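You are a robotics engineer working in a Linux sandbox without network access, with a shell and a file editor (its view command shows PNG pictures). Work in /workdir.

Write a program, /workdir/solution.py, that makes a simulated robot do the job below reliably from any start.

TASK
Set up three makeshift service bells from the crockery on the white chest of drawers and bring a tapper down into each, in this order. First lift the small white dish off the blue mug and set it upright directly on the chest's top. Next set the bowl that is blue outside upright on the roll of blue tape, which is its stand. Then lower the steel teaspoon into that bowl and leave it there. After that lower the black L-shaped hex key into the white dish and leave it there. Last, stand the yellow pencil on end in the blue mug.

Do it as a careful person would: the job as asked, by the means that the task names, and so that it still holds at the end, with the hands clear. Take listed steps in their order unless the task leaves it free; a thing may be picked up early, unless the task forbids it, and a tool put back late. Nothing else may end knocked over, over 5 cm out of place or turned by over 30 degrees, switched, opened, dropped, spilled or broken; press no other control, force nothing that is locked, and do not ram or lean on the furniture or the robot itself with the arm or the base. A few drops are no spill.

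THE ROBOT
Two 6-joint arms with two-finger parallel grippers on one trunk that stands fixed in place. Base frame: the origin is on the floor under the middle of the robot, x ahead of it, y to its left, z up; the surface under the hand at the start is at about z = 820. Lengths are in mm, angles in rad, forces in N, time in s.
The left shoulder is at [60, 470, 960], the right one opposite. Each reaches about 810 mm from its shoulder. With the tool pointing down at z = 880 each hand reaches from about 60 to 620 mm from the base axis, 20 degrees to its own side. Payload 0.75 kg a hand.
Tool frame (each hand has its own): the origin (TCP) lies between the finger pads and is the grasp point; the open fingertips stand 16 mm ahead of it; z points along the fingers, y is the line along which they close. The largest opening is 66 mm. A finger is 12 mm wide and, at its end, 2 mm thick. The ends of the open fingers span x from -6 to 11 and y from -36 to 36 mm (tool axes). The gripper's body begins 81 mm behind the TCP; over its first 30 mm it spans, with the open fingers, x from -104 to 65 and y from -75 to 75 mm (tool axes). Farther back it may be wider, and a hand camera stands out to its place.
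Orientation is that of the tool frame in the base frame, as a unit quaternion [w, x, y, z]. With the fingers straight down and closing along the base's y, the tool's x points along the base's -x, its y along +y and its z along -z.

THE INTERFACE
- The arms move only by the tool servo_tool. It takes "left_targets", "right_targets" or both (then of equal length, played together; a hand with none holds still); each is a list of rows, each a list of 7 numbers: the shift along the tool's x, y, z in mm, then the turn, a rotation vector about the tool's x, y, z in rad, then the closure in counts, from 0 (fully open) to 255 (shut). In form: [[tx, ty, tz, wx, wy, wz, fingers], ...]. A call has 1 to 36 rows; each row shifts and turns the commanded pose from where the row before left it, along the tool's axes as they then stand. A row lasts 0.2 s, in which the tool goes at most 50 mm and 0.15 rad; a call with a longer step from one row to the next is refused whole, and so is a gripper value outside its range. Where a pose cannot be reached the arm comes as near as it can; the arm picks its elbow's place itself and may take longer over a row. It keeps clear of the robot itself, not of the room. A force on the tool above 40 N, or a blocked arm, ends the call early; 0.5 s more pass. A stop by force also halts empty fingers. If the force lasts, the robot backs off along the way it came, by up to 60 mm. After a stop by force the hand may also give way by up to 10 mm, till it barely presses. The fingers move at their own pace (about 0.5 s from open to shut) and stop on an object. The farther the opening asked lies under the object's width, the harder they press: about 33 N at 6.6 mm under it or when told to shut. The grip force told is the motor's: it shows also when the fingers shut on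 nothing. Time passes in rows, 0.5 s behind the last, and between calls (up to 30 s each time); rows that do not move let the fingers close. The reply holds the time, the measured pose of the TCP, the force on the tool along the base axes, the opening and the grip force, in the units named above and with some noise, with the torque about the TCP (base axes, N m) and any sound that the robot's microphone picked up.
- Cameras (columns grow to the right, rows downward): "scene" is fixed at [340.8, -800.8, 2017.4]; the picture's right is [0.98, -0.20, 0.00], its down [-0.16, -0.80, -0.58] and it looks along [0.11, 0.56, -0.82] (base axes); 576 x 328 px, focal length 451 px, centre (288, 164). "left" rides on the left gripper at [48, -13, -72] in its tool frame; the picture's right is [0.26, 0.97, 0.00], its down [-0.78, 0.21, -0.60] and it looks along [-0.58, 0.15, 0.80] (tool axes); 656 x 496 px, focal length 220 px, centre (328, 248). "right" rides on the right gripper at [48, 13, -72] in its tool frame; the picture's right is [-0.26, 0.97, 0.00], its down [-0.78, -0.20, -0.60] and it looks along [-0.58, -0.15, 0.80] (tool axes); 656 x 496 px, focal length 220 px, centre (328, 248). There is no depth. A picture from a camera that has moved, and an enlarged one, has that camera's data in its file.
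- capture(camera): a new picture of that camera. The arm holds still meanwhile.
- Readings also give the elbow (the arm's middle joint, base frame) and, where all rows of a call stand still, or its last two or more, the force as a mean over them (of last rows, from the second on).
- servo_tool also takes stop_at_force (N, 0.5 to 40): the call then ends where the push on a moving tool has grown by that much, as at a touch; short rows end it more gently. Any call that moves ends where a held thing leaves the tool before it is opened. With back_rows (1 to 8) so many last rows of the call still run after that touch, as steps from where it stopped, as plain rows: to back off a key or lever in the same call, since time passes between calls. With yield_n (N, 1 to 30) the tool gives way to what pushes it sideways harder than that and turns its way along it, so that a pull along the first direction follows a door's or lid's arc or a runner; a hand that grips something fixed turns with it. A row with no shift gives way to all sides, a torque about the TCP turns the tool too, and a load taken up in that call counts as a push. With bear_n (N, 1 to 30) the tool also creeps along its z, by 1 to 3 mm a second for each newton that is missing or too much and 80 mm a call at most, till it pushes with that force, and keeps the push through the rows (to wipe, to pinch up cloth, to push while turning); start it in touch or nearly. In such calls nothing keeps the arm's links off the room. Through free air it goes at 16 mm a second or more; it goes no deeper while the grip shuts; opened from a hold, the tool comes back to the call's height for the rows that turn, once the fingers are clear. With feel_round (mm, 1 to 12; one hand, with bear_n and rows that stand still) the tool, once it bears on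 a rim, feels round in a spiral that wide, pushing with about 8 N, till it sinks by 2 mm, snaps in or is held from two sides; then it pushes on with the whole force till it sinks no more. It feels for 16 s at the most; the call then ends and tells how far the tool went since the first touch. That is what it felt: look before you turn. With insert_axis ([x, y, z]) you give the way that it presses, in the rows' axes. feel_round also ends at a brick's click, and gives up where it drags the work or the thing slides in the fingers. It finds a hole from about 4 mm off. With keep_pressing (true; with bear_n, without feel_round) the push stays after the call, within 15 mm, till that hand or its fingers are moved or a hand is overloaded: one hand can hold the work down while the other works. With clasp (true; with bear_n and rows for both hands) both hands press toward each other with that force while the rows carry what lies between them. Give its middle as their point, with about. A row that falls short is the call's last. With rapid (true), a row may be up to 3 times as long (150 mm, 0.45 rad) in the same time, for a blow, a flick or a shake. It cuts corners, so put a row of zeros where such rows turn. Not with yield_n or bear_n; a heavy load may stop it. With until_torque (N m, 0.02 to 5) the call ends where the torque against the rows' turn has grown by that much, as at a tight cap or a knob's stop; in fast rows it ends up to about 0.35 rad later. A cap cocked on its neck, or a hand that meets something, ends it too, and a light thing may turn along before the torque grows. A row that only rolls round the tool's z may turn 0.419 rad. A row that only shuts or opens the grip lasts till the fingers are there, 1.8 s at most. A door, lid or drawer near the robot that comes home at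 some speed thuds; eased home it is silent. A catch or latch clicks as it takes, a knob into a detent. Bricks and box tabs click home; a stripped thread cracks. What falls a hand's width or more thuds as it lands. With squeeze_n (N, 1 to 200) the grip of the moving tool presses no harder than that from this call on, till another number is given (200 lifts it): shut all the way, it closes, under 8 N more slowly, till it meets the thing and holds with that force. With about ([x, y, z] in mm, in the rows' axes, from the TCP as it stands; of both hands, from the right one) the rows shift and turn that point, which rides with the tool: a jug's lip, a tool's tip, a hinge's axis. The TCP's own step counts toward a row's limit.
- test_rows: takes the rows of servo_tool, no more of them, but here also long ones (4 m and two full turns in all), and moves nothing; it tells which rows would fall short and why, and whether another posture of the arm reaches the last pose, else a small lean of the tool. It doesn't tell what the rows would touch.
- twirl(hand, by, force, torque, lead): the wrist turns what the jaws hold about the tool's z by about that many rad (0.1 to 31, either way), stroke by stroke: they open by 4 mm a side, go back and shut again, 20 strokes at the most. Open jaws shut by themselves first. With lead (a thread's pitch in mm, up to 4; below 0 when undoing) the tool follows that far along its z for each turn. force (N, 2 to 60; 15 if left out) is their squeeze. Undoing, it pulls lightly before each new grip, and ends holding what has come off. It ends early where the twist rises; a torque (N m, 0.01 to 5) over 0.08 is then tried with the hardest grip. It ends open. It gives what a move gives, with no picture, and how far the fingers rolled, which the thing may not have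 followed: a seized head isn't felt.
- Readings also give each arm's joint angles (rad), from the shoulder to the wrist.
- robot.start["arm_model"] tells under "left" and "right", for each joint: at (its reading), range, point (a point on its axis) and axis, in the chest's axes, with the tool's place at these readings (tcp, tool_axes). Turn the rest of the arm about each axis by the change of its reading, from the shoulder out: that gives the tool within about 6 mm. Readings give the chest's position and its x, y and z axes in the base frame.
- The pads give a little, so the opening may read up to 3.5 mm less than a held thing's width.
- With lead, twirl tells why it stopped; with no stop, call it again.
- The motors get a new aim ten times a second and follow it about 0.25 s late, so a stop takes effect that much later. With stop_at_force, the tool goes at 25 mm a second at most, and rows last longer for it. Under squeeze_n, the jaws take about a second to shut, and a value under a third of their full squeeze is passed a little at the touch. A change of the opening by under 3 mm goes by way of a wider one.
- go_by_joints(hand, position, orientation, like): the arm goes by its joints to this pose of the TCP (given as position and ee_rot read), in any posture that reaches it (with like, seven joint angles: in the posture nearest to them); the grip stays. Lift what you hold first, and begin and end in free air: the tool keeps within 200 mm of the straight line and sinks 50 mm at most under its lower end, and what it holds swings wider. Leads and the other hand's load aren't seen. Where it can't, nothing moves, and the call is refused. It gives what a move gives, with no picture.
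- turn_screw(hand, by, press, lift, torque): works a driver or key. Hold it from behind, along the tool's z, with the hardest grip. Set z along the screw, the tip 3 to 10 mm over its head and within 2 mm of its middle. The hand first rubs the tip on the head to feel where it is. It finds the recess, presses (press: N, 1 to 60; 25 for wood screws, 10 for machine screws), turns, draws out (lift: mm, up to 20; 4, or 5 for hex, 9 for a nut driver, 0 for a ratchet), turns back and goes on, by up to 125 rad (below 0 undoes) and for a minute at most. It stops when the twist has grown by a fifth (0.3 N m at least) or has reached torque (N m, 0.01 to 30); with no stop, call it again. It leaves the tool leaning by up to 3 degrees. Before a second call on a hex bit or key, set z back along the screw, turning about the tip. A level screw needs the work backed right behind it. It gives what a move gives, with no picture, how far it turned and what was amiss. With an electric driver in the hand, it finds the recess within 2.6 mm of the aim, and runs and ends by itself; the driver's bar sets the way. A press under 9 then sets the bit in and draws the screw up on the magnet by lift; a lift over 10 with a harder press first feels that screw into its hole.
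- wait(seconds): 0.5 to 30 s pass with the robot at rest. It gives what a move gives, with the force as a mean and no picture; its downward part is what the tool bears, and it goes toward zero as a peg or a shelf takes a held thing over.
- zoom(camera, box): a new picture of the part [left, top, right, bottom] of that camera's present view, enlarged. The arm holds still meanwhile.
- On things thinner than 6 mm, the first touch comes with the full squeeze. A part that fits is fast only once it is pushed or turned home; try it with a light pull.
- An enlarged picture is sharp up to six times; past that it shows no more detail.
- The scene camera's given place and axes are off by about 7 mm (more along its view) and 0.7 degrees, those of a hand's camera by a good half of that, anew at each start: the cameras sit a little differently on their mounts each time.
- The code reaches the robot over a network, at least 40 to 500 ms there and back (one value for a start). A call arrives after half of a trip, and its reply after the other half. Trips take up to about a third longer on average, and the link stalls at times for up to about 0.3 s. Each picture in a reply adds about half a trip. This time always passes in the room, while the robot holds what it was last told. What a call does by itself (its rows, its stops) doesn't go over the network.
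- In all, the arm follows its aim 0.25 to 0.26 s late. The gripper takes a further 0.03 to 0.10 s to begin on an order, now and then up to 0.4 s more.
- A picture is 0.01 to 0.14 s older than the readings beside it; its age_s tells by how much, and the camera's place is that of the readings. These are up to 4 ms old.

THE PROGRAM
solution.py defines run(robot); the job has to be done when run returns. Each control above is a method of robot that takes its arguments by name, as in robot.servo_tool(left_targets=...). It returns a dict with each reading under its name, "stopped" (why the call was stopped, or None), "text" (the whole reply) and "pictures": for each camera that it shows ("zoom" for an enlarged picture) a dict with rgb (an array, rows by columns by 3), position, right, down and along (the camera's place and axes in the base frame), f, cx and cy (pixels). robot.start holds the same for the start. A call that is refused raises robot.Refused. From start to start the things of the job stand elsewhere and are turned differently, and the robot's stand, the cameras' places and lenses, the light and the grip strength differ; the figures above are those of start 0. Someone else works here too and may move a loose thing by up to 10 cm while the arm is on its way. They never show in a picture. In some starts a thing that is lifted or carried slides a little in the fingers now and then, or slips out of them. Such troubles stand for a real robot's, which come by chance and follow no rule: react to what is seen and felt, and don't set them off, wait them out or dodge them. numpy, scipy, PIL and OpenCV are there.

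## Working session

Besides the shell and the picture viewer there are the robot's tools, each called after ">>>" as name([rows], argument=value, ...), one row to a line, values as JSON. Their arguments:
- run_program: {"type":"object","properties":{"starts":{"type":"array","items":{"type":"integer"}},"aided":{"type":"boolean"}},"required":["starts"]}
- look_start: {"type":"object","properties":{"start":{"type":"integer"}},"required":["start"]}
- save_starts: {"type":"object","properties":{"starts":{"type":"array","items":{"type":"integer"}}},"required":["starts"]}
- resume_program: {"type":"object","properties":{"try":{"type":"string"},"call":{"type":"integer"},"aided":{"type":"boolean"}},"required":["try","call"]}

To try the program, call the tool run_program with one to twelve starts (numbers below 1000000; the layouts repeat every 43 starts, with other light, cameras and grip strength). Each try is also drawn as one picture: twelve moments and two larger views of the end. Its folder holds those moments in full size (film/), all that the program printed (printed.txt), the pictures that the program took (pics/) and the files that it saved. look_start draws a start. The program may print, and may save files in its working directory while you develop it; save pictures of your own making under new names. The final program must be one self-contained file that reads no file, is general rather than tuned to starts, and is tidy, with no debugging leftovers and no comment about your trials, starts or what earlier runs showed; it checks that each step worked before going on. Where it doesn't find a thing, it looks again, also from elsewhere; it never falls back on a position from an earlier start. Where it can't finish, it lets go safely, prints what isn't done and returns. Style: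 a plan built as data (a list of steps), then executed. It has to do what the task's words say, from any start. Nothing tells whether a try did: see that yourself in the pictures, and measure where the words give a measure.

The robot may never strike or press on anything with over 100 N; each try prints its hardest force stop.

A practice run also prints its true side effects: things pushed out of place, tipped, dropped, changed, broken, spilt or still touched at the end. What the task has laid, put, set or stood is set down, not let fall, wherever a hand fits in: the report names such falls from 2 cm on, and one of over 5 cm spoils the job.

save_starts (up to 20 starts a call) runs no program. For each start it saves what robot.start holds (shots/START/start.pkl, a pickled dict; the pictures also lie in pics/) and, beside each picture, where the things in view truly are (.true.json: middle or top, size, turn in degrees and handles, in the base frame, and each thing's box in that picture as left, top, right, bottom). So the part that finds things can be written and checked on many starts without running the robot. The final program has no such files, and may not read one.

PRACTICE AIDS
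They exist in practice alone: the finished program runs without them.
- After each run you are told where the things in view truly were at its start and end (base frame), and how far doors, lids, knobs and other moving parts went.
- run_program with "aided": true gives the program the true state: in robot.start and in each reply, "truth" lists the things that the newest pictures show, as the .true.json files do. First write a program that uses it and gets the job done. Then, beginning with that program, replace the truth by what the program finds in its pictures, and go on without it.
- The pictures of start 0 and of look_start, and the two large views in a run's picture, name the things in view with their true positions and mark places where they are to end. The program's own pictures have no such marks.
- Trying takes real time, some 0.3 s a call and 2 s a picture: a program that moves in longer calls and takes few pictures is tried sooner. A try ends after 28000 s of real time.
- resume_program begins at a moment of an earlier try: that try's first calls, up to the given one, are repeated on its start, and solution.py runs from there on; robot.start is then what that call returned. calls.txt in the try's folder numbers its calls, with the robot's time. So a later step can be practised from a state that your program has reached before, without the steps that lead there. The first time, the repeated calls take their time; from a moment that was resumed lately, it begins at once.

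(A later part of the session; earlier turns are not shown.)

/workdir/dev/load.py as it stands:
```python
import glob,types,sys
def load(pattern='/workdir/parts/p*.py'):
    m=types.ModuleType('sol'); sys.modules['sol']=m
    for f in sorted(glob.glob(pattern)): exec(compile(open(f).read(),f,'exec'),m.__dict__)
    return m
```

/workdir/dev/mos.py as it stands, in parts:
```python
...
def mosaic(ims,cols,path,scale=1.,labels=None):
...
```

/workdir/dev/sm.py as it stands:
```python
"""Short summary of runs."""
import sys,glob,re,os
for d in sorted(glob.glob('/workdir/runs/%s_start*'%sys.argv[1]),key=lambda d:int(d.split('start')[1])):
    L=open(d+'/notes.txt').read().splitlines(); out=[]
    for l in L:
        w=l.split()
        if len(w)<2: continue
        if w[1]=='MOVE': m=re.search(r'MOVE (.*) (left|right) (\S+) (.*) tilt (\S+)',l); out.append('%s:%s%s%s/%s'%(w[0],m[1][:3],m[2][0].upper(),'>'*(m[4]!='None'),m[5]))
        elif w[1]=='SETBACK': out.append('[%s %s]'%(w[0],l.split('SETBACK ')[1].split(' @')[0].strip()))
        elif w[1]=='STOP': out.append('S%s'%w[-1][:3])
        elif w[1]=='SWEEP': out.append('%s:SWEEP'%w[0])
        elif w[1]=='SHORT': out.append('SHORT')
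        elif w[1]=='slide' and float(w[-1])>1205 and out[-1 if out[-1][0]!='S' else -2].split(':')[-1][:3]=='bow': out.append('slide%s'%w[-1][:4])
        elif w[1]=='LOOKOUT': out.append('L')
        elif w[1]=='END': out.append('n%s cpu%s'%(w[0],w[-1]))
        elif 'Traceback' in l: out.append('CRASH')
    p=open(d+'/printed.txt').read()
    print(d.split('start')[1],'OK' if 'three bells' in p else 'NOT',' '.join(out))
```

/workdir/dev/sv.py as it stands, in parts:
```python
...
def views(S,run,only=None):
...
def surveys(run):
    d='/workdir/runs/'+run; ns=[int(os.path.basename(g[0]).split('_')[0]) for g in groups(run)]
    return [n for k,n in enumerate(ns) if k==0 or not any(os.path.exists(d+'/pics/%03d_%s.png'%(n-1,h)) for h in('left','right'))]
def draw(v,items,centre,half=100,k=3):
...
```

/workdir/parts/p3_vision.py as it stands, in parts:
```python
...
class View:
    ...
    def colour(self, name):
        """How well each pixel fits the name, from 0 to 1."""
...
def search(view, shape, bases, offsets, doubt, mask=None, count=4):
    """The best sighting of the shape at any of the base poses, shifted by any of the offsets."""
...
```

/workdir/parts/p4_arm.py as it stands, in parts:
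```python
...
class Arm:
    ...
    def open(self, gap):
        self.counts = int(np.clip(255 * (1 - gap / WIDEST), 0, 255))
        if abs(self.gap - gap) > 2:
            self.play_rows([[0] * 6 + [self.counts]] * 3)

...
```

>>> run_program(starts=[93,94,95,96,97,98,99,100,101,102,103,113], aided=true)

```text
start 93: the program ran to its end; ended at 459 s after 248 calls; force stops 0; side effects: none; picture: runs/034_start93/film.png
truly, at the start (base frame, mm): small dish middle [590.0, -40.0, 926.0], turned 90.0 degrees; white chest top top [511.0, 200.0, 820.0], turned -90.0 degrees; cereal bowl middle [650.0, 110.0, 854.0], turned 90.0 degrees; masking tape middle [631.0, 390.0, 832.0], turned -126.0 degrees; teaspoon middle [361.0, 185.0, 827.0], turned -163.0 degrees; hex key middle [360.0, 297.0, 822.0], turned -67.0 degrees; pencil middle [504.0, -32.0, 824.0], turned 87.0 degrees; mug middle [590.0, -22.0, 867.0], turned 90.0 degrees
truly, at the end (base frame, mm): small dish middle [363.0, 22.0, 831.0], turned 68.0 degrees; white chest top top [511.0, 200.0, 820.0], turned -90.0 degrees; cereal bowl middle [629.0, 390.0, 870.0], turned 120.0 degrees; masking tape middle [629.0, 390.0, 832.0], turned -126.0 degrees; teaspoon middle [654.0, 396.0, 883.0], turned -163.0 degrees; hex key middle [370.0, 33.0, 838.0], turned -121.0 degrees; pencil middle [571.0, -37.0, 898.0], turned 165.0 degrees; mug middle [591.0, -24.0, 867.0], turned 86.0 degrees
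truly, parts that move: top white chest drawer slides from 0 (shut) to 343 (open) mm: 0 at the start, 0 to 0 on the way, 0 at the end; second white chest drawer slides from 0 (shut) to 343 (open) mm: 0 at the start, 0 to 0 on the way, 0 at the end
The three bells are set up, each with its tapper.

start 94: the program ran to its end; ended at 651 s after 409 calls; force stops 0; side effects: none; picture: runs/034_start94/film.png
truly, at the start (base frame, mm): small dish middle [520.0, -317.0, 926.0], turned 90.0 degrees; white chest top top [561.0, 100.0, 820.0], turned -90.0 degrees; cereal bowl middle [655.0, -173.0, 854.0], turned 173.0 degrees; masking tape middle [541.0, 102.0, 832.0], turned -29.0 degrees; teaspoon middle [397.0, -83.0, 827.0], turned 12.0 degrees; hex key middle [425.0, -21.0, 822.0], turned 4.0 degrees; pencil middle [401.0, -272.0, 824.0], turned -61.0 degrees; mug middle [520.0, -299.0, 867.0], turned 90.0 degrees; lid middle [520.0, 273.0, 1030.0], turned -110.0 degrees; water bottle middle [520.0, 273.0, 926.0], turned -110.0 degrees
truly, at the end (base frame, mm): small dish middle [520.0, -196.0, 831.0], turned 44.0 degrees; white chest top top [561.0, 100.0, 820.0], turned -90.0 degrees; cereal bowl middle [543.0, 102.0, 870.0], turned -153.0 degrees; masking tape middle [543.0, 102.0, 832.0], turned -30.0 degrees; teaspoon middle [556.0, 80.0, 883.0], turned 123.0 degrees; hex key middle [509.0, -186.0, 838.0], turned -46.0 degrees; pencil middle [515.0, -308.0, 898.0], turned -74.0 degrees; mug middle [518.0, -307.0, 867.0], turned 94.0 degrees; lid middle [520.0, 273.0, 1030.0], turned -110.0 degrees
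truly, parts that move: top white chest drawer slides from 0 (shut) to 343 (open) mm: 0 at the start, 0 to 0 on the way, 0 at the end; second white chest drawer slides from 0 (shut) to 343 (open) mm: 0 at the start, 0 to 0 on the way, 0 at the end
Setback: the bowl is not where it was.
The three bells are set up, each with its tapper.

start 95: the program ran to its end; ended at 523 s after 282 calls; force stops 0; side effects: none; picture: runs/034_start95/film.png
truly, at the start (base frame, mm): small dish middle [470.0, -154.0, 926.0], turned 90.0 degrees; white chest top top [511.0, 150.0, 820.0], turned -90.0 degrees; cereal bowl middle [631.0, -59.0, 854.0], turned 147.0 degrees; masking tape middle [582.0, 196.0, 832.0], turned 96.0 degrees; teaspoon middle [301.0, 140.0, 827.0], turned 89.0 degrees; hex key middle [454.0, 144.0, 822.0], turned -73.0 degrees; pencil middle [384.0, -132.0, 824.0], turned 81.0 degrees; mug middle [470.0, -136.0, 867.0], turned 90.0 degrees; lid middle [470.0, 436.0, 1030.0], turned -110.0 degrees; water bottle middle [470.0, 436.0, 926.0], turned -110.0 degrees
truly, at the end (base frame, mm): small dish middle [367.0, 32.0, 831.0], turned 90.0 degrees; white chest top top [511.0, 150.0, 820.0], turned -90.0 degrees; cereal bowl middle [584.0, 196.0, 871.0], turned 132.0 degrees; masking tape middle [584.0, 196.0, 832.0], turned 96.0 degrees; teaspoon middle [599.0, 175.0, 883.0], turned 120.0 degrees; hex key middle [375.0, 43.0, 838.0], turned -120.0 degrees; pencil middle [485.0, -165.0, 897.0], turned 145.0 degrees; mug middle [470.0, -136.0, 867.0], turned 90.0 degrees
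truly, parts that move: top white chest drawer slides from 0 (shut) to 343 (open) mm: 0 at the start, 0 to 0 on the way, 0 at the end; second white chest drawer slides from 0 (shut) to 343 (open) mm: 0 at the start, 0 to 0 on the way, 0 at the end
Setback: the spoon has slipped from the fingers.
The three bells are set up, each with its tapper.

start 96: the program ran to its end; ended at 481 s after 265 calls; force stops 0; side effects: none; picture: runs/034_start96/film.png
truly, at the start (base frame, mm): small dish middle [564.0, -40.0, 926.0], turned 90.0 degrees; white chest top top [511.0, 200.0, 820.0], turned -90.0 degrees; cereal bowl middle [624.0, 110.0, 854.0], turned 90.0 degrees; masking tape middle [670.0, 377.0, 832.0], turned -178.0 degrees; teaspoon middle [366.0, 266.0, 827.0], turned -82.0 degrees; hex key middle [563.0, 280.0, 822.0], turned 75.0 degrees; pencil middle [396.0, 100.0, 824.0], turned -25.0 degrees; mug middle [564.0, -22.0, 867.0], turned 90.0 degrees
truly, at the end (base frame, mm): small dish middle [368.0, 10.0, 831.0], turned 84.0 degrees; white chest top top [511.0, 200.0, 820.0], turned -90.0 degrees; cereal bowl middle [671.0, 376.0, 870.0], turned 104.0 degrees; masking tape middle [670.0, 376.0, 832.0], turned -178.0 degrees; teaspoon middle [693.0, 382.0, 886.0], turned -164.0 degrees; hex key middle [366.0, -8.0, 838.0], turned 90.0 degrees; pencil middle [571.0, -57.0, 898.0], turned 109.0 degrees; mug middle [564.0, -23.0, 867.0], turned 90.0 degrees
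truly, parts that move: top white chest drawer slides from 0 (shut) to 343 (open) mm: 0 at the start, 0 to 0 on the way, 0 at the end; second white chest drawer slides from 0 (shut) to 343 (open) mm: 0 at the start, 0 to 0 on the way, 0 at the end
Setback: the bowl is not where it was.
The three bells are set up, each with its tapper.

start 97: the program ran to its end; ended at 417 s after 248 calls; force stops 0; side effects: none; picture: runs/034_start97/film.png
truly, at the start (base frame, mm): small dish middle [544.0, -90.0, 926.0], turned 90.0 degrees; white chest top top [511.0, 150.0, 820.0], turned -90.0 degrees; cereal bowl middle [604.0, 60.0, 854.0], turned 90.0 degrees; masking tape middle [627.0, 236.0, 832.0], turned 19.0 degrees; teaspoon middle [355.0, 137.0, 827.0], turned -81.0 degrees; hex key middle [461.0, 249.0, 822.0], turned 152.0 degrees; pencil middle [444.0, 38.0, 824.0], turned -91.0 degrees; mug middle [544.0, -72.0, 867.0], turned 90.0 degrees; lid middle [544.0, 500.0, 1030.0], turned -110.0 degrees; water bottle middle [544.0, 500.0, 926.0], turned -110.0 degrees
truly, at the end (base frame, mm): small dish middle [367.0, -103.0, 831.0], turned 88.0 degrees; white chest top top [511.0, 150.0, 820.0], turned -90.0 degrees; cereal bowl middle [628.0, 233.0, 870.0], turned 89.0 degrees; masking tape middle [628.0, 233.0, 832.0], turned 19.0 degrees; teaspoon middle [653.0, 241.0, 883.0], turned -167.0 degrees; hex key middle [378.0, -114.0, 838.0], turned 135.0 degrees; pencil middle [559.0, -101.0, 897.0], turned 146.0 degrees; mug middle [544.0, -72.0, 867.0], turned 90.0 degrees
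truly, parts that move: top white chest drawer slides from 0 (shut) to 343 (open) mm: 0 at the start, 0 to 0 on the way, 0 at the end; second white chest drawer slides from 0 (shut) to 343 (open) mm: 0 at the start, 0 to 0 on the way, 0 at the end
Setback: the spoon is not where it was.
The three bells are set up, each with its tapper.

start 98: the program ran to its end; ended at 598 s after 311 calls; force stops 0; side effects: none; picture: runs/034_start98/film.png
truly, at the start (base frame, mm): small dish middle [470.0, -207.0, 926.0], turned 90.0 degrees; white chest top top [511.0, 200.0, 820.0], turned -90.0 degrees; cereal bowl middle [645.0, -74.0, 854.0], turned 172.0 degrees; masking tape middle [524.0, 223.0, 832.0], turned -108.0 degrees; teaspoon middle [312.0, 117.0, 827.0], turned -105.0 degrees; hex key middle [389.0, 219.0, 822.0], turned 76.0 degrees; pencil middle [352.0, -177.0, 824.0], turned -113.0 degrees; mug middle [470.0, -189.0, 867.0], turned 90.0 degrees; lid middle [470.0, 383.0, 1030.0], turned -110.0 degrees; water bottle middle [470.0, 383.0, 926.0], turned -110.0 degrees
truly, at the end (base frame, mm): small dish middle [374.0, -1.0, 831.0], turned 121.0 degrees; white chest top top [511.0, 200.0, 820.0], turned -90.0 degrees; cereal bowl middle [528.0, 224.0, 870.0], turned -136.0 degrees; masking tape middle [528.0, 225.0, 832.0], turned -108.0 degrees; teaspoon middle [547.0, 244.0, 883.0], turned -136.0 degrees; hex key middle [361.0, 0.0, 838.0], turned -15.0 degrees; pencil middle [471.0, -188.0, 897.0], turned -93.0 degrees; mug middle [470.0, -189.0, 867.0], turned 90.0 degrees; lid middle [470.0, 383.0, 1030.0], turned -110.0 degrees; water bottle middle [470.0, 383.0, 926.0], turned -110.0 degrees
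truly, parts that move: top white chest drawer slides from 0 (shut) to 343 (open) mm: 0 at the start, 0 to 0 on the way, 0 at the end; second white chest drawer slides from 0 (shut) to 343 (open) mm: 0 at the start, 0 to 0 on the way, 0 at the end
Setback: the bowl is not where it was.
The three bells are set up, each with its tapper.

start 99: the program ran to its end; ended at 505 s after 286 calls; force stops 0; side effects: none; picture: runs/034_start99/film.png
truly, at the start (base frame, mm): small dish middle [520.0, -295.0, 926.0], turned 90.0 degrees; white chest top top [561.0, 100.0, 820.0], turned -90.0 degrees; cereal bowl middle [580.0, -145.0, 854.0], turned 90.0 degrees; masking tape middle [622.0, 45.0, 832.0], turned 116.0 degrees; teaspoon middle [360.0, -111.0, 827.0], turned 98.0 degrees; hex key middle [454.0, 99.0, 822.0], turned 6.0 degrees; pencil middle [413.0, -165.0, 824.0], turned -93.0 degrees; mug middle [520.0, -277.0, 867.0], turned 90.0 degrees; lid middle [520.0, 295.0, 1030.0], turned -110.0 degrees; water bottle middle [520.0, 295.0, 926.0], turned -110.0 degrees
truly, at the end (base frame, mm): small dish middle [425.0, -3.0, 831.0], turned 98.0 degrees; white chest top top [561.0, 100.0, 820.0], turned -90.0 degrees; cereal bowl middle [622.0, 47.0, 870.0], turned 89.0 degrees; masking tape middle [622.0, 47.0, 832.0], turned 117.0 degrees; teaspoon middle [636.0, 24.0, 883.0], turned 118.0 degrees; hex key middle [429.0, -18.0, 838.0], turned 105.0 degrees; pencil middle [525.0, -277.0, 898.0], turned -99.0 degrees; mug middle [521.0, -277.0, 867.0], turned 89.0 degrees
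truly, parts that move: top white chest drawer slides from 0 (shut) to 343 (open) mm: 0 at the start, 0 to 0 on the way, 0 at the end; second white chest drawer slides from 0 (shut) to 343 (open) mm: 0 at the start, 0 to 0 on the way, 0 at the end
Setback: the spoon is not where it was.
The three bells are set up, each with its tapper.

start 100: the program ran to its end; ended at 627 s after 364 calls; force stops 0; side effects: none; picture: runs/034_start100/film.png
truly, at the start (base frame, mm): small dish middle [520.0, -280.0, 926.0], turned 90.0 degrees; white chest top top [561.0, 100.0, 820.0], turned -90.0 degrees; cereal bowl middle [624.0, -82.0, 854.0], turned 176.0 degrees; masking tape middle [582.0, 138.0, 832.0], turned 68.0 degrees; teaspoon middle [402.0, -79.0, 827.0], turned -144.0 degrees; hex key middle [442.0, 41.0, 822.0], turned 114.0 degrees; pencil middle [436.0, -234.0, 824.0], turned 109.0 degrees; mug middle [520.0, -262.0, 867.0], turned 90.0 degrees; lid middle [520.0, 310.0, 1030.0], turned -110.0 degrees; water bottle middle [520.0, 310.0, 926.0], turned -110.0 degrees
truly, at the end (base frame, mm): small dish middle [418.0, 162.0, 831.0], turned 71.0 degrees; white chest top top [561.0, 100.0, 820.0], turned -90.0 degrees; cereal bowl middle [581.0, 140.0, 870.0], turned -121.0 degrees; masking tape middle [581.0, 139.0, 832.0], turned 68.0 degrees; teaspoon middle [595.0, 116.0, 883.0], turned 119.0 degrees; hex key middle [424.0, 148.0, 838.0], turned 105.0 degrees; pencil middle [524.0, -299.0, 899.0], turned -76.0 degrees; mug middle [520.0, -262.0, 867.0], turned 90.0 degrees; lid middle [520.0, 310.0, 1030.0], turned -110.0 degrees
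truly, parts that move: top white chest drawer slides from 0 (shut) to 343 (open) mm: 0 at the start, 0 to 0 on the way, 0 at the end; second white chest drawer slides from 0 (shut) to 343 (open) mm: 0 at the start, 0 to 0 on the way, 0 at the end
Setback: the bowl is not where it was.
The three bells are set up, each with its tapper.

start 101: the program ran to its end; ended at 439 s after 249 calls; force stops 0; side effects: none; picture: runs/034_start101/film.png
truly, at the start (base frame, mm): small dish middle [520.0, -164.0, 926.0], turned 90.0 degrees; white chest top top [561.0, 250.0, 820.0], turned -90.0 degrees; cereal bowl middle [580.0, -14.0, 854.0], turned 90.0 degrees; masking tape middle [672.0, 150.0, 832.0], turned -106.0 degrees; teaspoon middle [354.0, 8.0, 827.0], turned -97.0 degrees; hex key middle [435.0, 105.0, 822.0], turned 48.0 degrees; pencil middle [440.0, -69.0, 824.0], turned -97.0 degrees; mug middle [520.0, -146.0, 867.0], turned 90.0 degrees; lid middle [520.0, 426.0, 1030.0], turned -110.0 degrees
truly, at the end (base frame, mm): small dish middle [396.0, 170.0, 831.0], turned 58.0 degrees; white chest top top [561.0, 250.0, 820.0], turned -90.0 degrees; cereal bowl middle [671.0, 150.0, 870.0], turned 106.0 degrees; masking tape middle [671.0, 151.0, 832.0], turned -106.0 degrees; teaspoon middle [697.0, 145.0, 883.0], turned 166.0 degrees; hex key middle [388.0, 160.0, 838.0], turned 45.0 degrees; pencil middle [519.0, -146.0, 898.0], turned -84.0 degrees; mug middle [520.0, -146.0, 867.0], turned 90.0 degrees
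truly, parts that move: top white chest drawer slides from 0 (shut) to 343 (open) mm: 0 at the start, 0 to 0 on the way, 0 at the end; second white chest drawer slides from 0 (shut) to 343 (open) mm: 0 at the start, 0 to 0 on the way, 0 at the end
The three bells are set up, each with its tapper.

start 102: the program ran to its end; ended at 614 s after 403 calls; force stops 0; side effects: none; picture: runs/034_start102/film.png
truly, at the start (base frame, mm): small dish middle [470.0, -181.0, 926.0], turned 90.0 degrees; white chest top top [511.0, 150.0, 820.0], turned -90.0 degrees; cereal bowl middle [631.0, -65.0, 854.0], turned -40.0 degrees; masking tape middle [558.0, 137.0, 832.0], turned 72.0 degrees; teaspoon middle [340.0, 8.0, 827.0], turned -150.0 degrees; hex key middle [399.0, 156.0, 822.0], turned -95.0 degrees; pencil middle [333.0, -125.0, 824.0], turned 41.0 degrees; mug middle [470.0, -163.0, 867.0], turned 90.0 degrees; lid middle [470.0, 409.0, 1030.0], turned -110.0 degrees; water bottle middle [470.0, 409.0, 926.0], turned -110.0 degrees
truly, at the end (base frame, mm): small dish middle [628.0, -216.0, 831.0], turned 46.0 degrees; white chest top top [511.0, 150.0, 820.0], turned -90.0 degrees; cereal bowl middle [559.0, 137.0, 871.0], turned -53.0 degrees; masking tape middle [559.0, 137.0, 832.0], turned 72.0 degrees; teaspoon middle [586.0, 136.0, 883.0], turned -179.0 degrees; hex key middle [636.0, -201.0, 838.0], turned -120.0 degrees; pencil middle [485.0, -193.0, 898.0], turned 132.0 degrees; mug middle [470.0, -164.0, 867.0], turned 90.0 degrees; lid middle [470.0, 409.0, 1030.0], turned -110.0 degrees
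truly, parts that move: top white chest drawer slides from 0 (shut) to 343 (open) mm: 0 at the start, 0 to 0 on the way, 0 at the end; second white chest drawer slides from 0 (shut) to 343 (open) mm: 0 at the start, 0 to 0 on the way, 0 at the end
The three bells are set up, each with its tapper.

start 103: the program ran to its end; ended at 697 s after 352 calls; force stops 0; side effects: none; picture: runs/034_start103/film.png
truly, at the start (base frame, mm): small dish middle [470.0, -320.0, 926.0], turned 90.0 degrees; white chest top top [511.0, 100.0, 820.0], turned -90.0 degrees; cereal bowl middle [530.0, -170.0, 854.0], turned 90.0 degrees; masking tape middle [535.0, 131.0, 832.0], turned -10.0 degrees; teaspoon middle [362.0, -125.0, 827.0], turned -21.0 degrees; hex key middle [359.0, 108.0, 822.0], turned 138.0 degrees; pencil middle [319.0, -273.0, 824.0], turned 66.0 degrees; mug middle [470.0, -302.0, 867.0], turned 90.0 degrees; lid middle [470.0, 270.0, 1030.0], turned -110.0 degrees; water bottle middle [470.0, 270.0, 926.0], turned -110.0 degrees
truly, at the end (base frame, mm): small dish middle [362.0, -15.0, 831.0], turned 134.0 degrees; white chest top top [511.0, 100.0, 820.0], turned -90.0 degrees; cereal bowl middle [537.0, 129.0, 870.0], turned 150.0 degrees; masking tape middle [537.0, 129.0, 832.0], turned -10.0 degrees; teaspoon middle [515.0, 142.0, 882.0], turned -30.0 degrees; hex key middle [370.0, -26.0, 838.0], turned 135.0 degrees; pencil middle [471.0, -338.0, 897.0], turned 91.0 degrees; mug middle [470.0, -302.0, 867.0], turned 90.0 degrees; lid middle [470.0, 270.0, 1030.0], turned -110.0 degrees; water bottle middle [470.0, 270.0, 926.0], turned -110.0 degrees
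truly, parts that move: top white chest drawer slides from 0 (shut) to 343 (open) mm: 0 at the start, 0 to 0 on the way, 0 at the end; second white chest drawer slides from 0 (shut) to 343 (open) mm: 0 at the start, 0 to 0 on the way, 0 at the end
Setback: the pencil is not where it was.
The three bells are set up, each with its tapper.

start 113: the program ran to its end; ended at 437 s after 233 calls; force stops 0; side effects: none; picture: runs/034_start113/film.png
truly, at the start (base frame, mm): small dish middle [470.0, -81.0, 926.0], turned 90.0 degrees; white chest top top [511.0, 300.0, 820.0], turned -90.0 degrees; cereal bowl middle [530.0, 69.0, 854.0], turned 90.0 degrees; masking tape middle [669.0, 272.0, 832.0], turned -152.0 degrees; teaspoon middle [348.0, 178.0, 827.0], turned 92.0 degrees; hex key middle [439.0, 225.0, 822.0], turned -71.0 degrees; pencil middle [392.0, 5.0, 824.0], turned -99.0 degrees; mug middle [470.0, -63.0, 867.0], turned 90.0 degrees; lid middle [470.0, 509.0, 1030.0], turned -110.0 degrees; water bottle middle [470.0, 509.0, 926.0], turned -110.0 degrees
truly, at the end (base frame, mm): small dish middle [568.0, 321.0, 831.0], turned 95.0 degrees; white chest top top [511.0, 300.0, 820.0], turned -90.0 degrees; cereal bowl middle [671.0, 271.0, 870.0], turned 92.0 degrees; masking tape middle [671.0, 271.0, 832.0], turned -152.0 degrees; teaspoon middle [688.0, 255.0, 884.0], turned 135.0 degrees; hex key middle [578.0, 330.0, 838.0], turned -135.0 degrees; pencil middle [486.0, -89.0, 898.0], turned 155.0 degrees; mug middle [470.0, -63.0, 867.0], turned 89.0 degrees
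truly, parts that move: top white chest drawer slides from 0 (shut) to 343 (open) mm: 0 at the start, 0 to 0 on the way, 0 at the end; second white chest drawer slides from 0 (shut) to 343 (open) mm: 0 at the start, 0 to 0 on the way, 0 at the end
The three bells are set up, each with its tapper.
```

```bash
cd /workdir && python dev/sm.py 034; grep -E "MOVE|TRUTH|SETBACK" runs/034_start94/notes.txt | cut -c1-250; tail -12 runs/034_start96/notes.txt | cut -c1-250
```

```text
93 OK 5:disR>/34 48:bowL/18 100:spoL/0 146:hexL/0 188:penL/35 n248 cpu93
94 OK 7:disR>/17 45:bowR>/18 88:bowL/33 [100 the bowl is not where it was] 109:bowR>/18 154:bowL/34 slide1242 206:spoR>/15 248:spoL/0 301:hexR/15 341:penR/25 n409 cpu183
95 OK 7:disR>/17 41:bowR>/23 slide1227 84:bowL/18 127:spoL/0 [144 the spoon has slipped from the fingers] 150:spoL/0 192:hexL/0 234:penR/35 n282 cpu170
96 OK 6:disR>/23 52:bowL/18 [60 the bowl is not where it was] 68:bowL/18 109:spoL/0 160:hexL/15 208:penL/12 L n265 cpu99
97 OK 5:disR>/17 48:bowL/18 94:spoL/0 [99 the spoon is not where it was] 104:spoL/0 151:hexL/15 197:penL/12 n248 cpu112
98 OK 7:disR>/17 47:bowR>/34 [52 the bowl is not where it was] 59:bowL/41 slide1282 121:bowL/24 163:spoL/0 209:hexL/30 250:penR/12 n311 cpu124
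99 OK 5:disR>/17 39:bowR>/18 72:bowL/41 slide1250 121:spoL/30 [128 the spoon is not where it was] 135:spoL/30 186:hexL/0 226:penR/12 n286 cpu174
100 OK 8:disR>/34 50:bowR>/18 [55 the bowl is not where it was] 63:bowR>/18 111:bowL/34 slide1212 168:spoR>/0 214:spoL/15 263:hexL/15 306:penR/25 n364 cpu164
101 OK 7:disR>/34 47:bowL/34 slide1230 97:spoL/0 149:hexL/0 188:penR/12 n249 cpu100
102 OK 11:disR>/17 51:bowR>/34 101:bowL/18 158:bowL/27 202:spoL/0 263:hexL>/15 305:hexR/0 351:penR/12 n403 cpu138
103 OK L L L L 23:disR>/17 L 70:bowR>/18 L 112:bowL/18 L 166:spoL/30 L 227:hexL/15 L 275:penR/12 [279 the pencil is not where it was] L 289:penR/12 n352 cpu205
113 OK 8:disL>/34 47:bowL/18 90:spoL/0 139:hexL/0 178:penL/25 n233 cpu92
   7 TRUTH dish [ 520 -317  926] y90 t0 | bowl [ 655 -173  854] y173 t0 | tape [541 102 832] y-29 t0 | poon [397 -83 827] y12 t0 |  key [425 -21 822] y4 t0 | ncil [ 401 -272  824] y-61 t0 | mug [ 520 -299  867] y90 t0 
   7 MOVE dish right 0.1 [ 514. -201.  820.] tilt 17 
  45 TRUTH dish [ 520 -196  831] y44 t0 | bowl [ 655 -173  854] y173 t0 | tape [541 102 832] y-29 t0 | poon [397 -83 827] y12 t0 |  key [425 -21 822] y4 t0 | ncil [ 401 -272  824] y-61 t0 | mug [ 518 -307  867] y94 t0 
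  45 MOVE bowl right 3.2 [564. -51. 820.] tilt 18 
  88 TRUTH dish [ 520 -196  831] y44 t0 | bowl [566 -51 854] y176 t0 | tape [541 102 832] y-29 t0 | poon [397 -83 827] y12 t0 |  key [425 -21 822] y4 t0 | ncil [ 401 -272  824] y-61 t0 | mug [ 518 -307  867] y94 t0 
  88 MOVE bowl left 1.7 None tilt 33 
 100 SETBACK the bowl is not where it was  @ [ 649 -108] z[820 888] y175 t0
 109 TRUTH dish [ 520 -196  831] y44 t0 | bowl [ 649 -108  854] y175 t0 | tape [541 102 832] y-29 t0 | poon [397 -83 827] y12 t0 |  key [425 -21 822] y4 t0 | ncil [ 401 -272  824] y-61 t0 | mug [ 518 -307  867] y94 t0 
 109 MOVE bowl right 3.6 [564. -51. 820.] tilt 18 
 154 TRUTH dish [ 520 -196  831] y44 t0 | bowl [567 -51 854] y175 t0 | tape [541 102 832] y-29 t0 | poon [397 -83 827] y12 t0 |  key [425 -21 822] y4 t0 | ncil [ 401 -272  824] y-61 t0 | mug [ 518 -307  867] y94 t0 
 154 MOVE bowl left 1.8 None tilt 34 
 206 TRUTH dish [ 520 -196  831] y44 t0 | bowl [543 102 871] y-153 t3 | tape [543 102 832] y-30 t0 | poon [397 -83 827] y12 t0 |  key [425 -21 822] y4 t0 | ncil [ 401 -272  824] y-61 t0 | mug [ 518 -307  867] y94 t0 
 206 MOVE spoon right 1.9 [364.  49. 820.] tilt 15 
 248 TRUTH dish [ 520 -196  831] y44 t0 | bowl [543 102 871] y-153 t3 | tape [543 102 832] y-30 t0 | poon [367  50 827] y74 t0 |  key [425 -21 822] y4 t0 | ncil [ 401 -272  824] y-61 t0 | mug [ 518 -307  867] y94 t0 
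 248 MOVE spoon left 0.2 None tilt 0 
 301 TRUTH dish [ 520 -196  831] y44 t0 | bowl [543 102 870] y-153 t1 | tape [543 102 832] y-30 t0 | poon [556  80 883] y123 t34 |  key [425 -21 822] y4 t0 | ncil [ 401 -272  824] y-61 t0 | mug [ 518 -307  867] y94 t0 
 301 MOVE hex key right 0.4 None tilt 15 
 341 TRUTH dish [ 520 -196  831] y44 t0 | bowl [543 102 870] y-153 t1 | tape [543 102 832] y-30 t0 | poon [556  80 883] y123 t34 |  key [ 509 -186  838] y-46 t15 | ncil [ 401 -272  824] y-61 t0 | mug [ 518 -307  867] y94 t0 
 341 MOVE pencil right 0.6 None tilt 25 
 409 TRUTH dish [ 520 -196  831] y44 t0 | bowl [543 102 870] y-153 t1 | tape [543 102 832] y-30 t0 | poon [556  80 883] y123 t34 |  key [ 509 -186  838] y-46 t15 | ncil [ 515 -308  898] y-74 t60 | mug [ 518 -307  867] y94 t0 
 238 locate 1.00 [ 0.6  0.5 -0.6 -1.1  0.8 -1.2] [0.5 2.7 4.7] 
 244 descend [100.4  75.1  52.   24.1   9.3   3.9  -2.1] [-0.   0.3 -2.1  0.   0.2 -0. ] 
 250 touch [10.9  8.   5.3  2.1  2.   2.1  2.5] 
 251 release [ 0.4 -0.5  1.9  0.  -0.3  0.1]  @ [564 -45] z[826 998] y106 t82
 261 map mug 0.96 dish 0.86 bowl 0.94 tape 0.78 bott 0.77 
 261 map penc? 0.20 hex  1.00 spoo? 0.71 
 263 LOOKOUT [567.2 -42.7 911.6] 
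 264 locate 0.93 [-0.2 -0.1 -0.2  1.   0.4 -2.8] [ 1.6  2.1 -0.7] 
 264 map penc? 1.00 
 265 MAP mug [565 -36 820] t0 | tape [672 380 820] t0 | bott [564 548 819] t0 | dish [369  11 819] t0 | bowl [672 380 837] t1 | hex  [382  -6 835] t14 | spoo [699 386 881] t33 | penc [563 -60 896] t53
 265 TRUTH dish [368  10 831] y84 t0 | bowl [671 376 870] y104 t1 | tape [670 376 832] y-178 t0 | poon [693 382 886] y-164 t37 |  key [366  -8 838] y90 t15 | ncil [571 -57 898] y109 t61 | mug [564 -23 867] y90 t0 
 265 END cpu 99 
```

View /workdir/runs/034_start96/film.png

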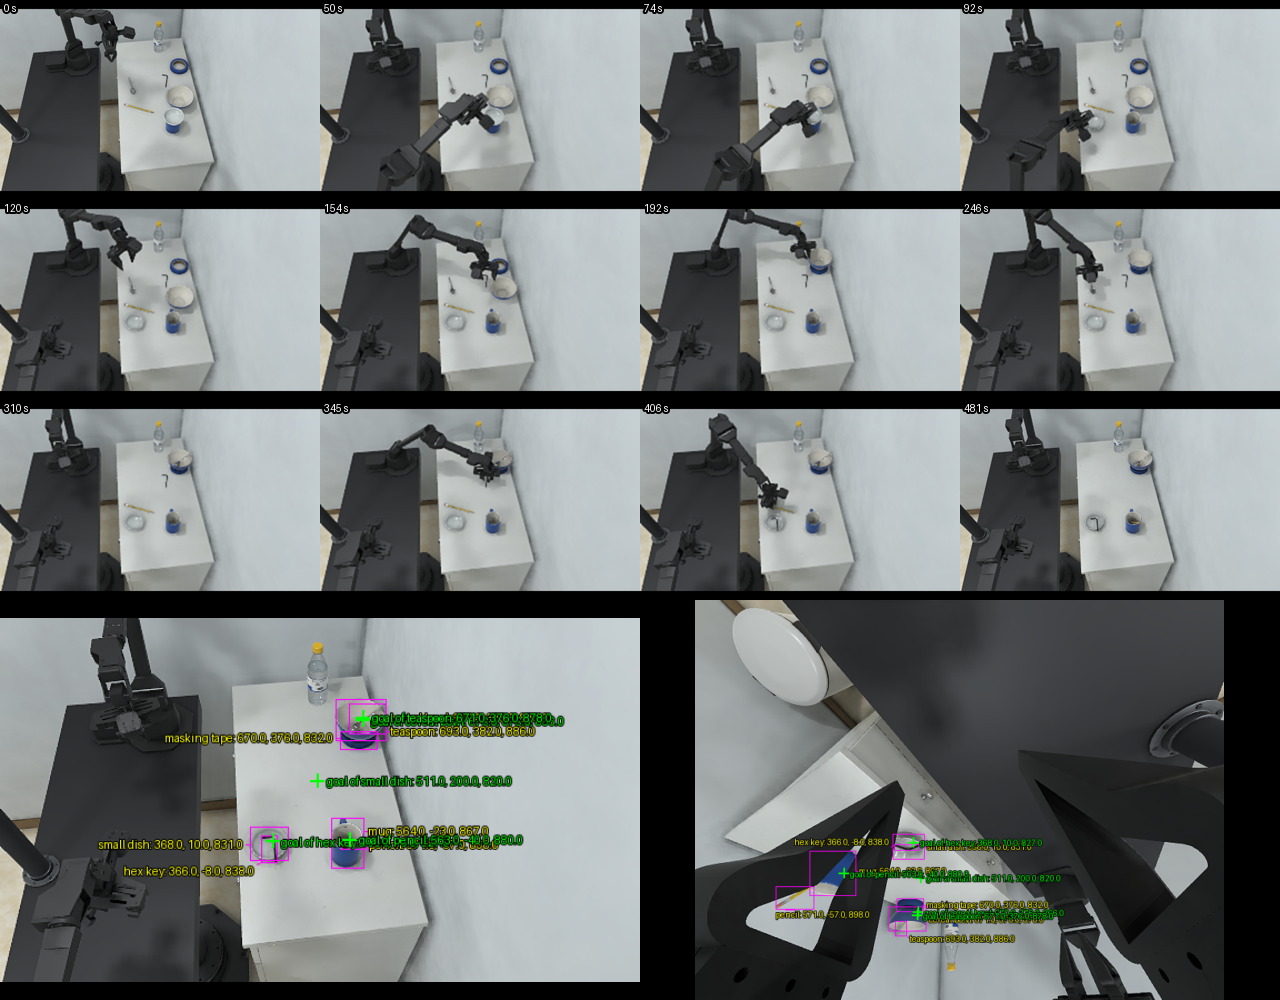

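```bash
cd /workdir && awk '$1>=101 && $1<=202' runs/034_start102/notes.txt | grep -v locate | cut -c1-230; grep -E " map |LOOKOUT" runs/034_start103/notes.txt | cut -c1-200 | head -40
```

```text
 101 map mug 0.97 dish 1.00 bowl 1.00 tape 1.00 bott 0.81 
 101 map penc 0.80 hex  1.00 spoo 0.89 
 101 MAP mug [ 472 -179  820] t0 | tape [559 139 820] t0 | bott [469 409 820] t0 | penc [ 333 -122  819] t0 | hex  [385 160 820] t0 | spoo [344   6 819] t0 | dish [ 629 -215  820] t0 | bowl [500  -5 820] t0
 101 TRUTH dish [ 628 -216  831] y46 t0 | bowl [499  -8 854] y-57 t0 | tape [558 137 832] y72 t0 | poon [340   8 827] y-150 t0 |  key [399 156 822] y-95 t0 | ncil [ 333 -125  824] y41 t0 | mug [ 470 -164  867] y90 t0 
 101 MOVE bowl left 0.0 None tilt 18 
 105 find bowl 1.00/0.72/2.44 [-0.2  0.3  0.5  0.   0.1  0.1]  @ [499  -8] z[820 888] y-57 t0
 107 find bowl 1.00/0.59/2.42 [-0.1  0.1  0.2  0.   0.1  0.1]  @ [499  -8] z[820 888] y-57 t0
 111 descend [25.6  7.2  0.6] [ 1.2  0.3  0.6 -0.1 -0.2  0. ] 
 112 shut 9.9 [ 0.8  0.2 -1.1  0.1 -0.1 -0.3]  @ [500  -8] z[820 889] y-56 t0
 112 slide [0. 0. 0.] 1092.1315004785524 
 114 load bowl 0.97 0.34 [-0.3  7.3  4.4 -6.6  0.6 -0.7] gap 10.5  @ [498  -5] z[836 929] y-55 t8
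 121 load bowl 0.97 0.34 [ 0.2  0.2 -0.  -0.2  0.1 -0. ] gap 10.5  @ [556 139] z[879 948] y-55 t0
 121 find tape 1.00/0.12/0.60 [-0. -0.  0.  0.  0.  0.]  @ [556 139] z[879 948] y-55 t0
 128 find tape 1.00/0.45/0.73 [-0.6 -0.7  0.  -0.   0.   0. ]  @ [556 139] z[879 948] y-55 t0
 131 load bowl 1.00 0.34 [-0.1  0.2 -0.1 -0.1 -0.  -0. ] gap 10.5  @ [559 135] z[867 937] y-56 t1
 132 load bowl 1.00 0.34 [ 0.   0.1 -0.1 -0.   0.  -0. ] gap 10.5  @ [558 135] z[866 936] y-56 t1
 134 descend [20.6  3.9  0.6] [-0.8 -0.   0.6 -0.2  0.2  0.1] 
 147 touch [13.6 11.4  7.3  3.4  2.3  0.4 -0.1 -0.4 -2.5 -3.2 -4.2 -5.6 -5.8 -6.6] 
 148 release [ 0.9  0.3 -6.6 -0.1 -0.3  0.2]  @ [559 136] z[824 928] y-56 t12
 158 map mug 0.97 dish 1.00 bowl? 1.00 tape? 0.63 bott 0.74 
 158 map penc 0.80 hex  1.00 spoo 0.82 
 158 MAP mug [ 472 -179  820] t0 | bott [469 409 820] t0 | penc [ 333 -123  819] t0 | hex  [385 160 820] t0 | spoo [344   6 819] t0 | dish [ 629 -215  820] t0 | bowl [568 135 838] t10 | tape [561 135 820] t0
 158 TRUTH dish [ 628 -216  831] y46 t0 | bowl [560 134 874] y-56 t10 | tape [560 134 832] y72 t0 | poon [340   8 827] y-150 t0 |  key [399 156 822] y-95 t0 | ncil [ 333 -125  824] y41 t0 | mug [ 470 -164  867] y90 t0 
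 158 MOVE bowl left 0.0 None tilt 27 
 161 find bowl 0.81/0.89/2.44 [-3.8 -4.6  2.7 -0.8 -0.2 -0.1]  @ [560 134] z[824 924] y-56 t10
 165 find bowl 0.84/0.86/2.44 [-0.   0.8  1.1  0.1 -0.   0. ]  @ [560 134] z[824 924] y-56 t10
 170 descend [23.2  7.4 -0.4] [ 0.1  0.6 -0.4  0.1  0.  -0. ] 
 171 shut 11.3 [-0.1  0.5 -0.8  0.2 -0.2 -0. ]  @ [562 135] z[824 924] y-54 t10
 171 slide [0. 0. 0.] 976.9729497084693 
 173 load bowl 0.96 0.59 [-0.5 -1.7  1.3  2.5 -1.  -0. ] gap 11.3  @ [562 138] z[862 948] y-53 t6
 175 load bowl 0.94 0.58 [ 0.   0.1  0.2 -0.   0.   0. ] gap 11.3  @ [561 134] z[889 962] y-53 t1
 175 find tape 0.96/0.41/0.80 [0.2 1.9 0.3 0.  0.  0.1]  @ [561 134] z[889 962] y-53 t1
 177 load bowl 0.89 0.59 [-0.1 -0.1 -0.   0.  -0.   0. ] gap 11.3  @ [565 138] z[868 939] y-53 t1
 180 load bowl 0.86 0.58 [ 0.1  0.2  0.3 -0.   0.1  0. ] gap 11.3  @ [563 136] z[868 939] y-53 t1
 183 descend [22.5  9.9  1.9 -2.5] [-1.1  0.5 -2.5  0.   0.2 -0.2] 
 191 touch [10.5  8.   6.5  4.   2.5  1.5  0.8 -0.6 -0.9] 
 192 release [ 0.2 -0.  -0.7 -0.  -0.  -0.1]  @ [562 137] z[834 908] y-53 t2
 202 map mug 0.98 dish 1.00 bowl 1.00 tape? 0.57 bott 0.77 
 202 map penc 0.80 hex  1.00 spoo 0.81 
 202 MAP mug [ 471 -179  820] t0 | bott [469 409 820] t0 | penc [ 333 -122  819] t0 | hex  [385 160 820] t0 | spoo [344   6 819] t0 | dish [ 629 -215  820] t1 | bowl [563 139 838] t0 | tape [563 138 821] t0
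 202 TRUTH dish [ 628 -216  831] y46 t0 | bowl [562 137 871] y-53 t2 | tape [562 137 832] y72 t0 | poon [340   8 827] y-150 t0 |  key [399 156 822] y-95 t0 | ncil [ 333 -125  824] y41 t0 | mug [ 470 -164  867] y90 t0 
 202 MOVE spoon left 0.2 None tilt 0 
   7 map mug? 0.93 dish? 0.95 bowl? 1.00 tape? 1.00 bott? 0.67 
   7 map penc? 0.00 hex ? 1.00 spoo? 0.49 
  10 LOOKOUT [479.6 433.4 820. ] 
  11 map penc? 0.00 
  13 LOOKOUT [479.6 223.4 820. ] 
  14 map penc? 0.00 
  16 LOOKOUT [479.6   3.4 820. ] 
  17 map penc? 0.00 
  21 LOOKOUT [ 479.6 -206.6  820. ] 
  22 map penc? 0.80 
  66 map mug 0.96 dish 0.80 bowl 1.00 tape 1.00 bott 0.66 
  66 map penc? 0.00 hex  1.00 spoo? 0.59 
  68 LOOKOUT [ 318.4 -265.3  819.9] 
  69 map penc 0.75 
 108 map mug 0.96 dish 0.82 bowl 1.00 tape 1.00 bott 0.67 
 108 map penc? 0.00 hex  1.00 spoo? 0.58 
 110 LOOKOUT [ 318.7 -265.2  819.9] 
 111 map penc 0.75 
 163 map mug 0.96 dish 0.79 bowl 1.00 tape 0.79 bott 0.66 
 163 map penc? 0.00 hex  1.00 spoo? 0.50 
 164 LOOKOUT [ 319.  -264.8  819.8] 
 165 map penc 0.75 
 224 map mug 0.96 dish 0.79 bowl 0.99 tape 0.80 bott 0.66 
 224 map penc? 0.00 hex  1.00 spoo? 0.59 
 225 LOOKOUT [ 319.  -264.9  819.8] 
 226 map penc 0.80 
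 272 map mug 0.96 dish? 0.67 bowl 0.99 tape 0.79 bott 0.66 
 272 map penc? 0.00 hex  1.00 spoo? 0.61 
 273 LOOKOUT [ 318.8 -265.4  819.7] 
 274 map penc 0.75 
 286 map mug 0.96 dish 0.74 bowl 0.99 tape 0.78 bott 0.66 
 286 map penc? 0.01 hex  1.00 spoo? 0.68 
 287 LOOKOUT [ 357.4 -222.2  819.8] 
 288 map penc 0.94 
 352 map mug 0.94 dish? 0.68 bowl 0.99 tape 0.78 bott 0.66 
 352 map penc? 0.89 hex  1.00 spoo? 0.63 
```

```bash
cd /workdir && cat > /tmp/e2.py <<'EOF'
import os; os.environ['OMP_NUM_THREADS']='1'; os.environ['OPENBLAS_NUM_THREADS']='1'
import sys; sys.path.insert(0,'/workdir/dev')
from load import load; from sv import *; from mos import mosaic
S=load(); np.set_printoptions(precision=1,suppress=True,linewidth=200); S.note=lambda *a:None; ims=[]
run='034_start103'; ns=surveys(run)
for n,v,cam in views(S,run,[ns[0]]):
    print(cam.top[:3,3],v.rgb.shape)
    ims.append(draw(v,[],[330,-220,820],140,2.5))
    v.rgb=(np.dstack([v.colour('yellow'),v.colour('pink'),v.colour('steel')])*255).astype(np.uint8)
    ims.append(draw(v,[],[330,-220,820],140,2.5))
mosaic(ims,2,'/tmp/m.png')
EOF
python /tmp/e2.py; cat > /tmp/bt.py <<'EOF'
import glob,re,numpy as np
for d in sorted(glob.glob('/workdir/runs/0[23]*_start*')):
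    try: L=open(d+'/notes.txt').read().splitlines()
    except: continue
    if int(d.split('/')[-1][:3])<26: continue
    cur=None; out=None
    for l in L:
        w=l.split()
        if len(w)<2: continue
        if w[1]=='MOVE': cur=(w[2],'None' in l,w[-1])
        if cur and cur[0]=='bowl' and cur[1]:
            if w[1] in('touch','no'): t=l.split('[')[1].strip(' ]').split()
            if w[1]=='release' and '@' in l: out='%s tilt%s dz %s %s  last %s'%(d[-12:],cur[2],l.split('[')[1].split()[2],l.split(' ')[-1],' '.join(t[-6:]))
            if w[1]=='TRUTH' and out:
                print(out,'->',re.search(r'bowl.*? (t\d+)',l)[1]); out=None
EOF
python /tmp/bt.py
```

```text
[509.6 113.4 820. ] (694, 1218, 3)
/027_start13 tilt40 dz 1.5 t1  last 9. 4.9 3.6 1.8 2.1 1.1 -> t1
/027_start18 tilt18 dz 0.4 t2  last 6.3 4.3 1.6 1.5 1.1 0.3 -> t2
/027_start21 tilt18 dz -2.2 t2  last 4.3 0.5 -0.4 -1.6 -2.2 -2.2 -> t2
/027_start23 tilt18 dz -0.6 t2  last 8.4 4.5 1.7 0.2 0.3 0.3 -> t2
/027_start24 tilt18 dz -1.3 t1  last 4.3 4.1 -0.2 -1.1 -0.9 -1. -> t1
/027_start25 tilt40 dz -2.6 t3  last 3.3 0.6 -0.3 -1.2 -2.1 -2.4 -> t3
/027_start26 tilt23 dz -0.9 t1  last 5.4 5.1 0.9 -1.2 -1.3 -1.3 -> t1
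/027_start27 tilt18 dz -1. t1  last 5.6 2.9 1.4 -0.3 -0.8 -1.1 -> t1
/027_start29 tilt18 dz 0.6 t0  last 6.9 5.6 2.6 0.7 0.7 0.4 -> t0
/027_start30 tilt18 dz -1.4 t1  last 5.8 3.8 0.2 -0.4 -0.2 -1.8 -> t1
/027_start31 tilt18 dz -2.8 t2  last 4.1 -0.2 -1.3 -1.9 -2.7 -2.9 -> t2
s/027_start8 tilt40 dz -2.3 t2  last 2. 1.3 -1.8 -2. -2.5 -2.6 -> t2
/029_start43 tilt18 dz -1.1 t2  last 7.5 5.6 0.3 0.3 -0.3 -1.1 -> t1
/029_start46 tilt18 dz -2.8 t2  last 2. -0.1 -0.8 -1.9 -2.9 -2.9 -> t2
/029_start47 tilt18 dz 1.2 t2  last 6.7 5.4 3. 1.2 0.9 0.9 -> t1
/029_start48 tilt18 dz 0.1 t1  last 2.4 3.3 1.8 -0.5 0.2 -0. -> t1
/029_start49 tilt34 dz -2.5 t1  last 4.9 3.6 -1.7 -2.4 -2.5 -2.9 -> t1
/029_start50 tilt18 dz -1.4 t1  last 6.2 2.4 -0.6 -0.4 -0.8 -1.5 -> t1
/029_start53 tilt18 dz -4.4 t3  last 0.6 0. -2.7 -4. -3.9 -4.2 -> t3
/029_start54 tilt18 dz 1.2 t1  last 6.9 4.7 2.4 1.7 1.6 1.2 -> t1
/029_start55 tilt18 dz -1.4 t2  last 3.6 1.6 -0.1 -0.7 -1.3 -1.4 -> t2
/029_start57 tilt22 dz -1.3 t1  last 6.6 3.9 0.3 0. -1.2 -1.2 -> t1
/029_start58 tilt34 dz -0.8 t0  last 8.9 5.4 0.7 0.4 -0.3 -1.3 -> t0
/029_start59 tilt18 dz 0.4 t1  last 6. 4. 1.1 1.1 1.1 0.4 -> t1
/030_start51 tilt40 dz -1.6 t2  last 8.3 6.8 0.8 0.7 -1.6 -1.5 -> t1
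/030_start52 tilt18 dz -1.8 t2  last 9.2 5.6 0.8 -0.9 -0.3 -1.7 -> t2
/030_start56 tilt33 dz -1.1 t0  last 7.4 4.1 0.6 0.7 -0.7 -1.4 -> t0
/030_start60 tilt18 dz -3.1 t6  last 1.3 0.9 -2.4 -2.7 -3.1 -3.1 -> t0
/030_start61 tilt18 dz -0.6 t1  last 7.4 5.9 1.9 1.5 0.5 0.4 -> t1
/030_start62 tilt18 dz 0. t3  last 5.5 3.2 0.9 0.4 0.1 0. -> t3
/030_start63 tilt18 dz -0.9 t1  last 4.9 2.4 0.7 -0.3 -0.3 -1.1 -> t1
/030_start65 tilt18 dz 15.6 t3  last 16.4 16.4 16.3 15.9 -> t0
/030_start65 tilt18 dz 1.4 t1  last 8.5 6.8 3.7 3.7 2.2 1.3 -> t1
/030_start66 tilt18 dz -3.5 t2  last 2.4 -0.7 -2.3 -2.5 -3.3 -3.6 -> t1
/030_start67 tilt18 dz 0.1 t2  last 7.5 4.5 2.2 0.5 0.5 -0.3 -> t1
/030_start68 tilt18 dz -0.6 t2  last 3.4 1.6 0.1 -0.8 -1.1 -1.1 -> t2
/030_start69 tilt33 dz 0.8 t1  last 6.9 5. 2.7 2.2 1.2 1.9 -> t1
/033_start10 tilt18 dz -0.6 t3  last 3.1 2.3 1.2 -0.3 -0.5 -0.7 -> t2
/033_start21 tilt18 dz -3.2 t2  last 2.5 0.2 -1.3 -2.1 -2.5 -3.1 -> t2
/033_start23 tilt18 dz -2.9 t3  last 2.8 0.5 -0.8 -1. -2.2 -2.2 -> t3
/033_start24 tilt18 dz -1.4 t1  last 5.1 2.6 0.8 -1.1 -0.9 -0.8 -> t1
s/033_start7 tilt23 dz -1.1 t0  last 5.5 2.9 1. -0.4 -0.1 -1.3 -> t0
034_start100 tilt34 dz -3.8 t2  last 1. 0.3 -2.7 -2.7 -3. -4. -> t2
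034_start101 tilt34 dz -1.4 t1  last 6.9 3.6 0.9 0.9 0.1 -1.5 -> t1
034_start102 tilt18 dz -6.6 t12  last -2.5 -3.2 -4.2 -5.6 -5.8 -6.6 -> t10
034_start102 tilt27 dz -0.7 t2  last 4. 2.5 1.5 0.8 -0.6 -0.9 -> t2
034_start103 tilt18 dz -0.6 t1  last 5.2 3.6 0.8 -0.3 -0.2 -0.6 -> t1
034_start113 tilt18 dz 0.6 t1  last 6.1 4.5 2.2 0.9 0.5 0.5 -> t1
/034_start93 tilt18 dz -1.2 t1  last 9.3 5.5 1.4 1. 0.1 -0.7 -> t1
/034_start94 tilt34 dz -3.9 t3  last 2.2 -0.4 -1.8 -2.5 -3.9 -4.3 -> t3
/034_start95 tilt18 dz -0.2 t2  last 4.6 2.7 1.8 0.3 -0.2 -0.3 -> t2
/034_start96 tilt18 dz -1.6 t1  last 7.8 4.6 0.8 -1.4 -1.5 -1.4 -> t1
/034_start97 tilt18 dz 3.9 t0  last 11.7 10.1 6.7 3.9 4.4 4.4 -> t0
/034_start98 tilt41 dz -5.9 t10  last 1.8 -3.3 -4.3 -5.2 -6.1 -6.1 -> t10
/034_start98 tilt24 dz -2.6 t1  last 5.4 2.4 0.3 -1.3 -1.7 -1.5 -> t1
/034_start99 tilt41 dz -1.2 t1  last 7.5 3.1 0.3 -0.9 -1.3 -1.2 -> t1
```

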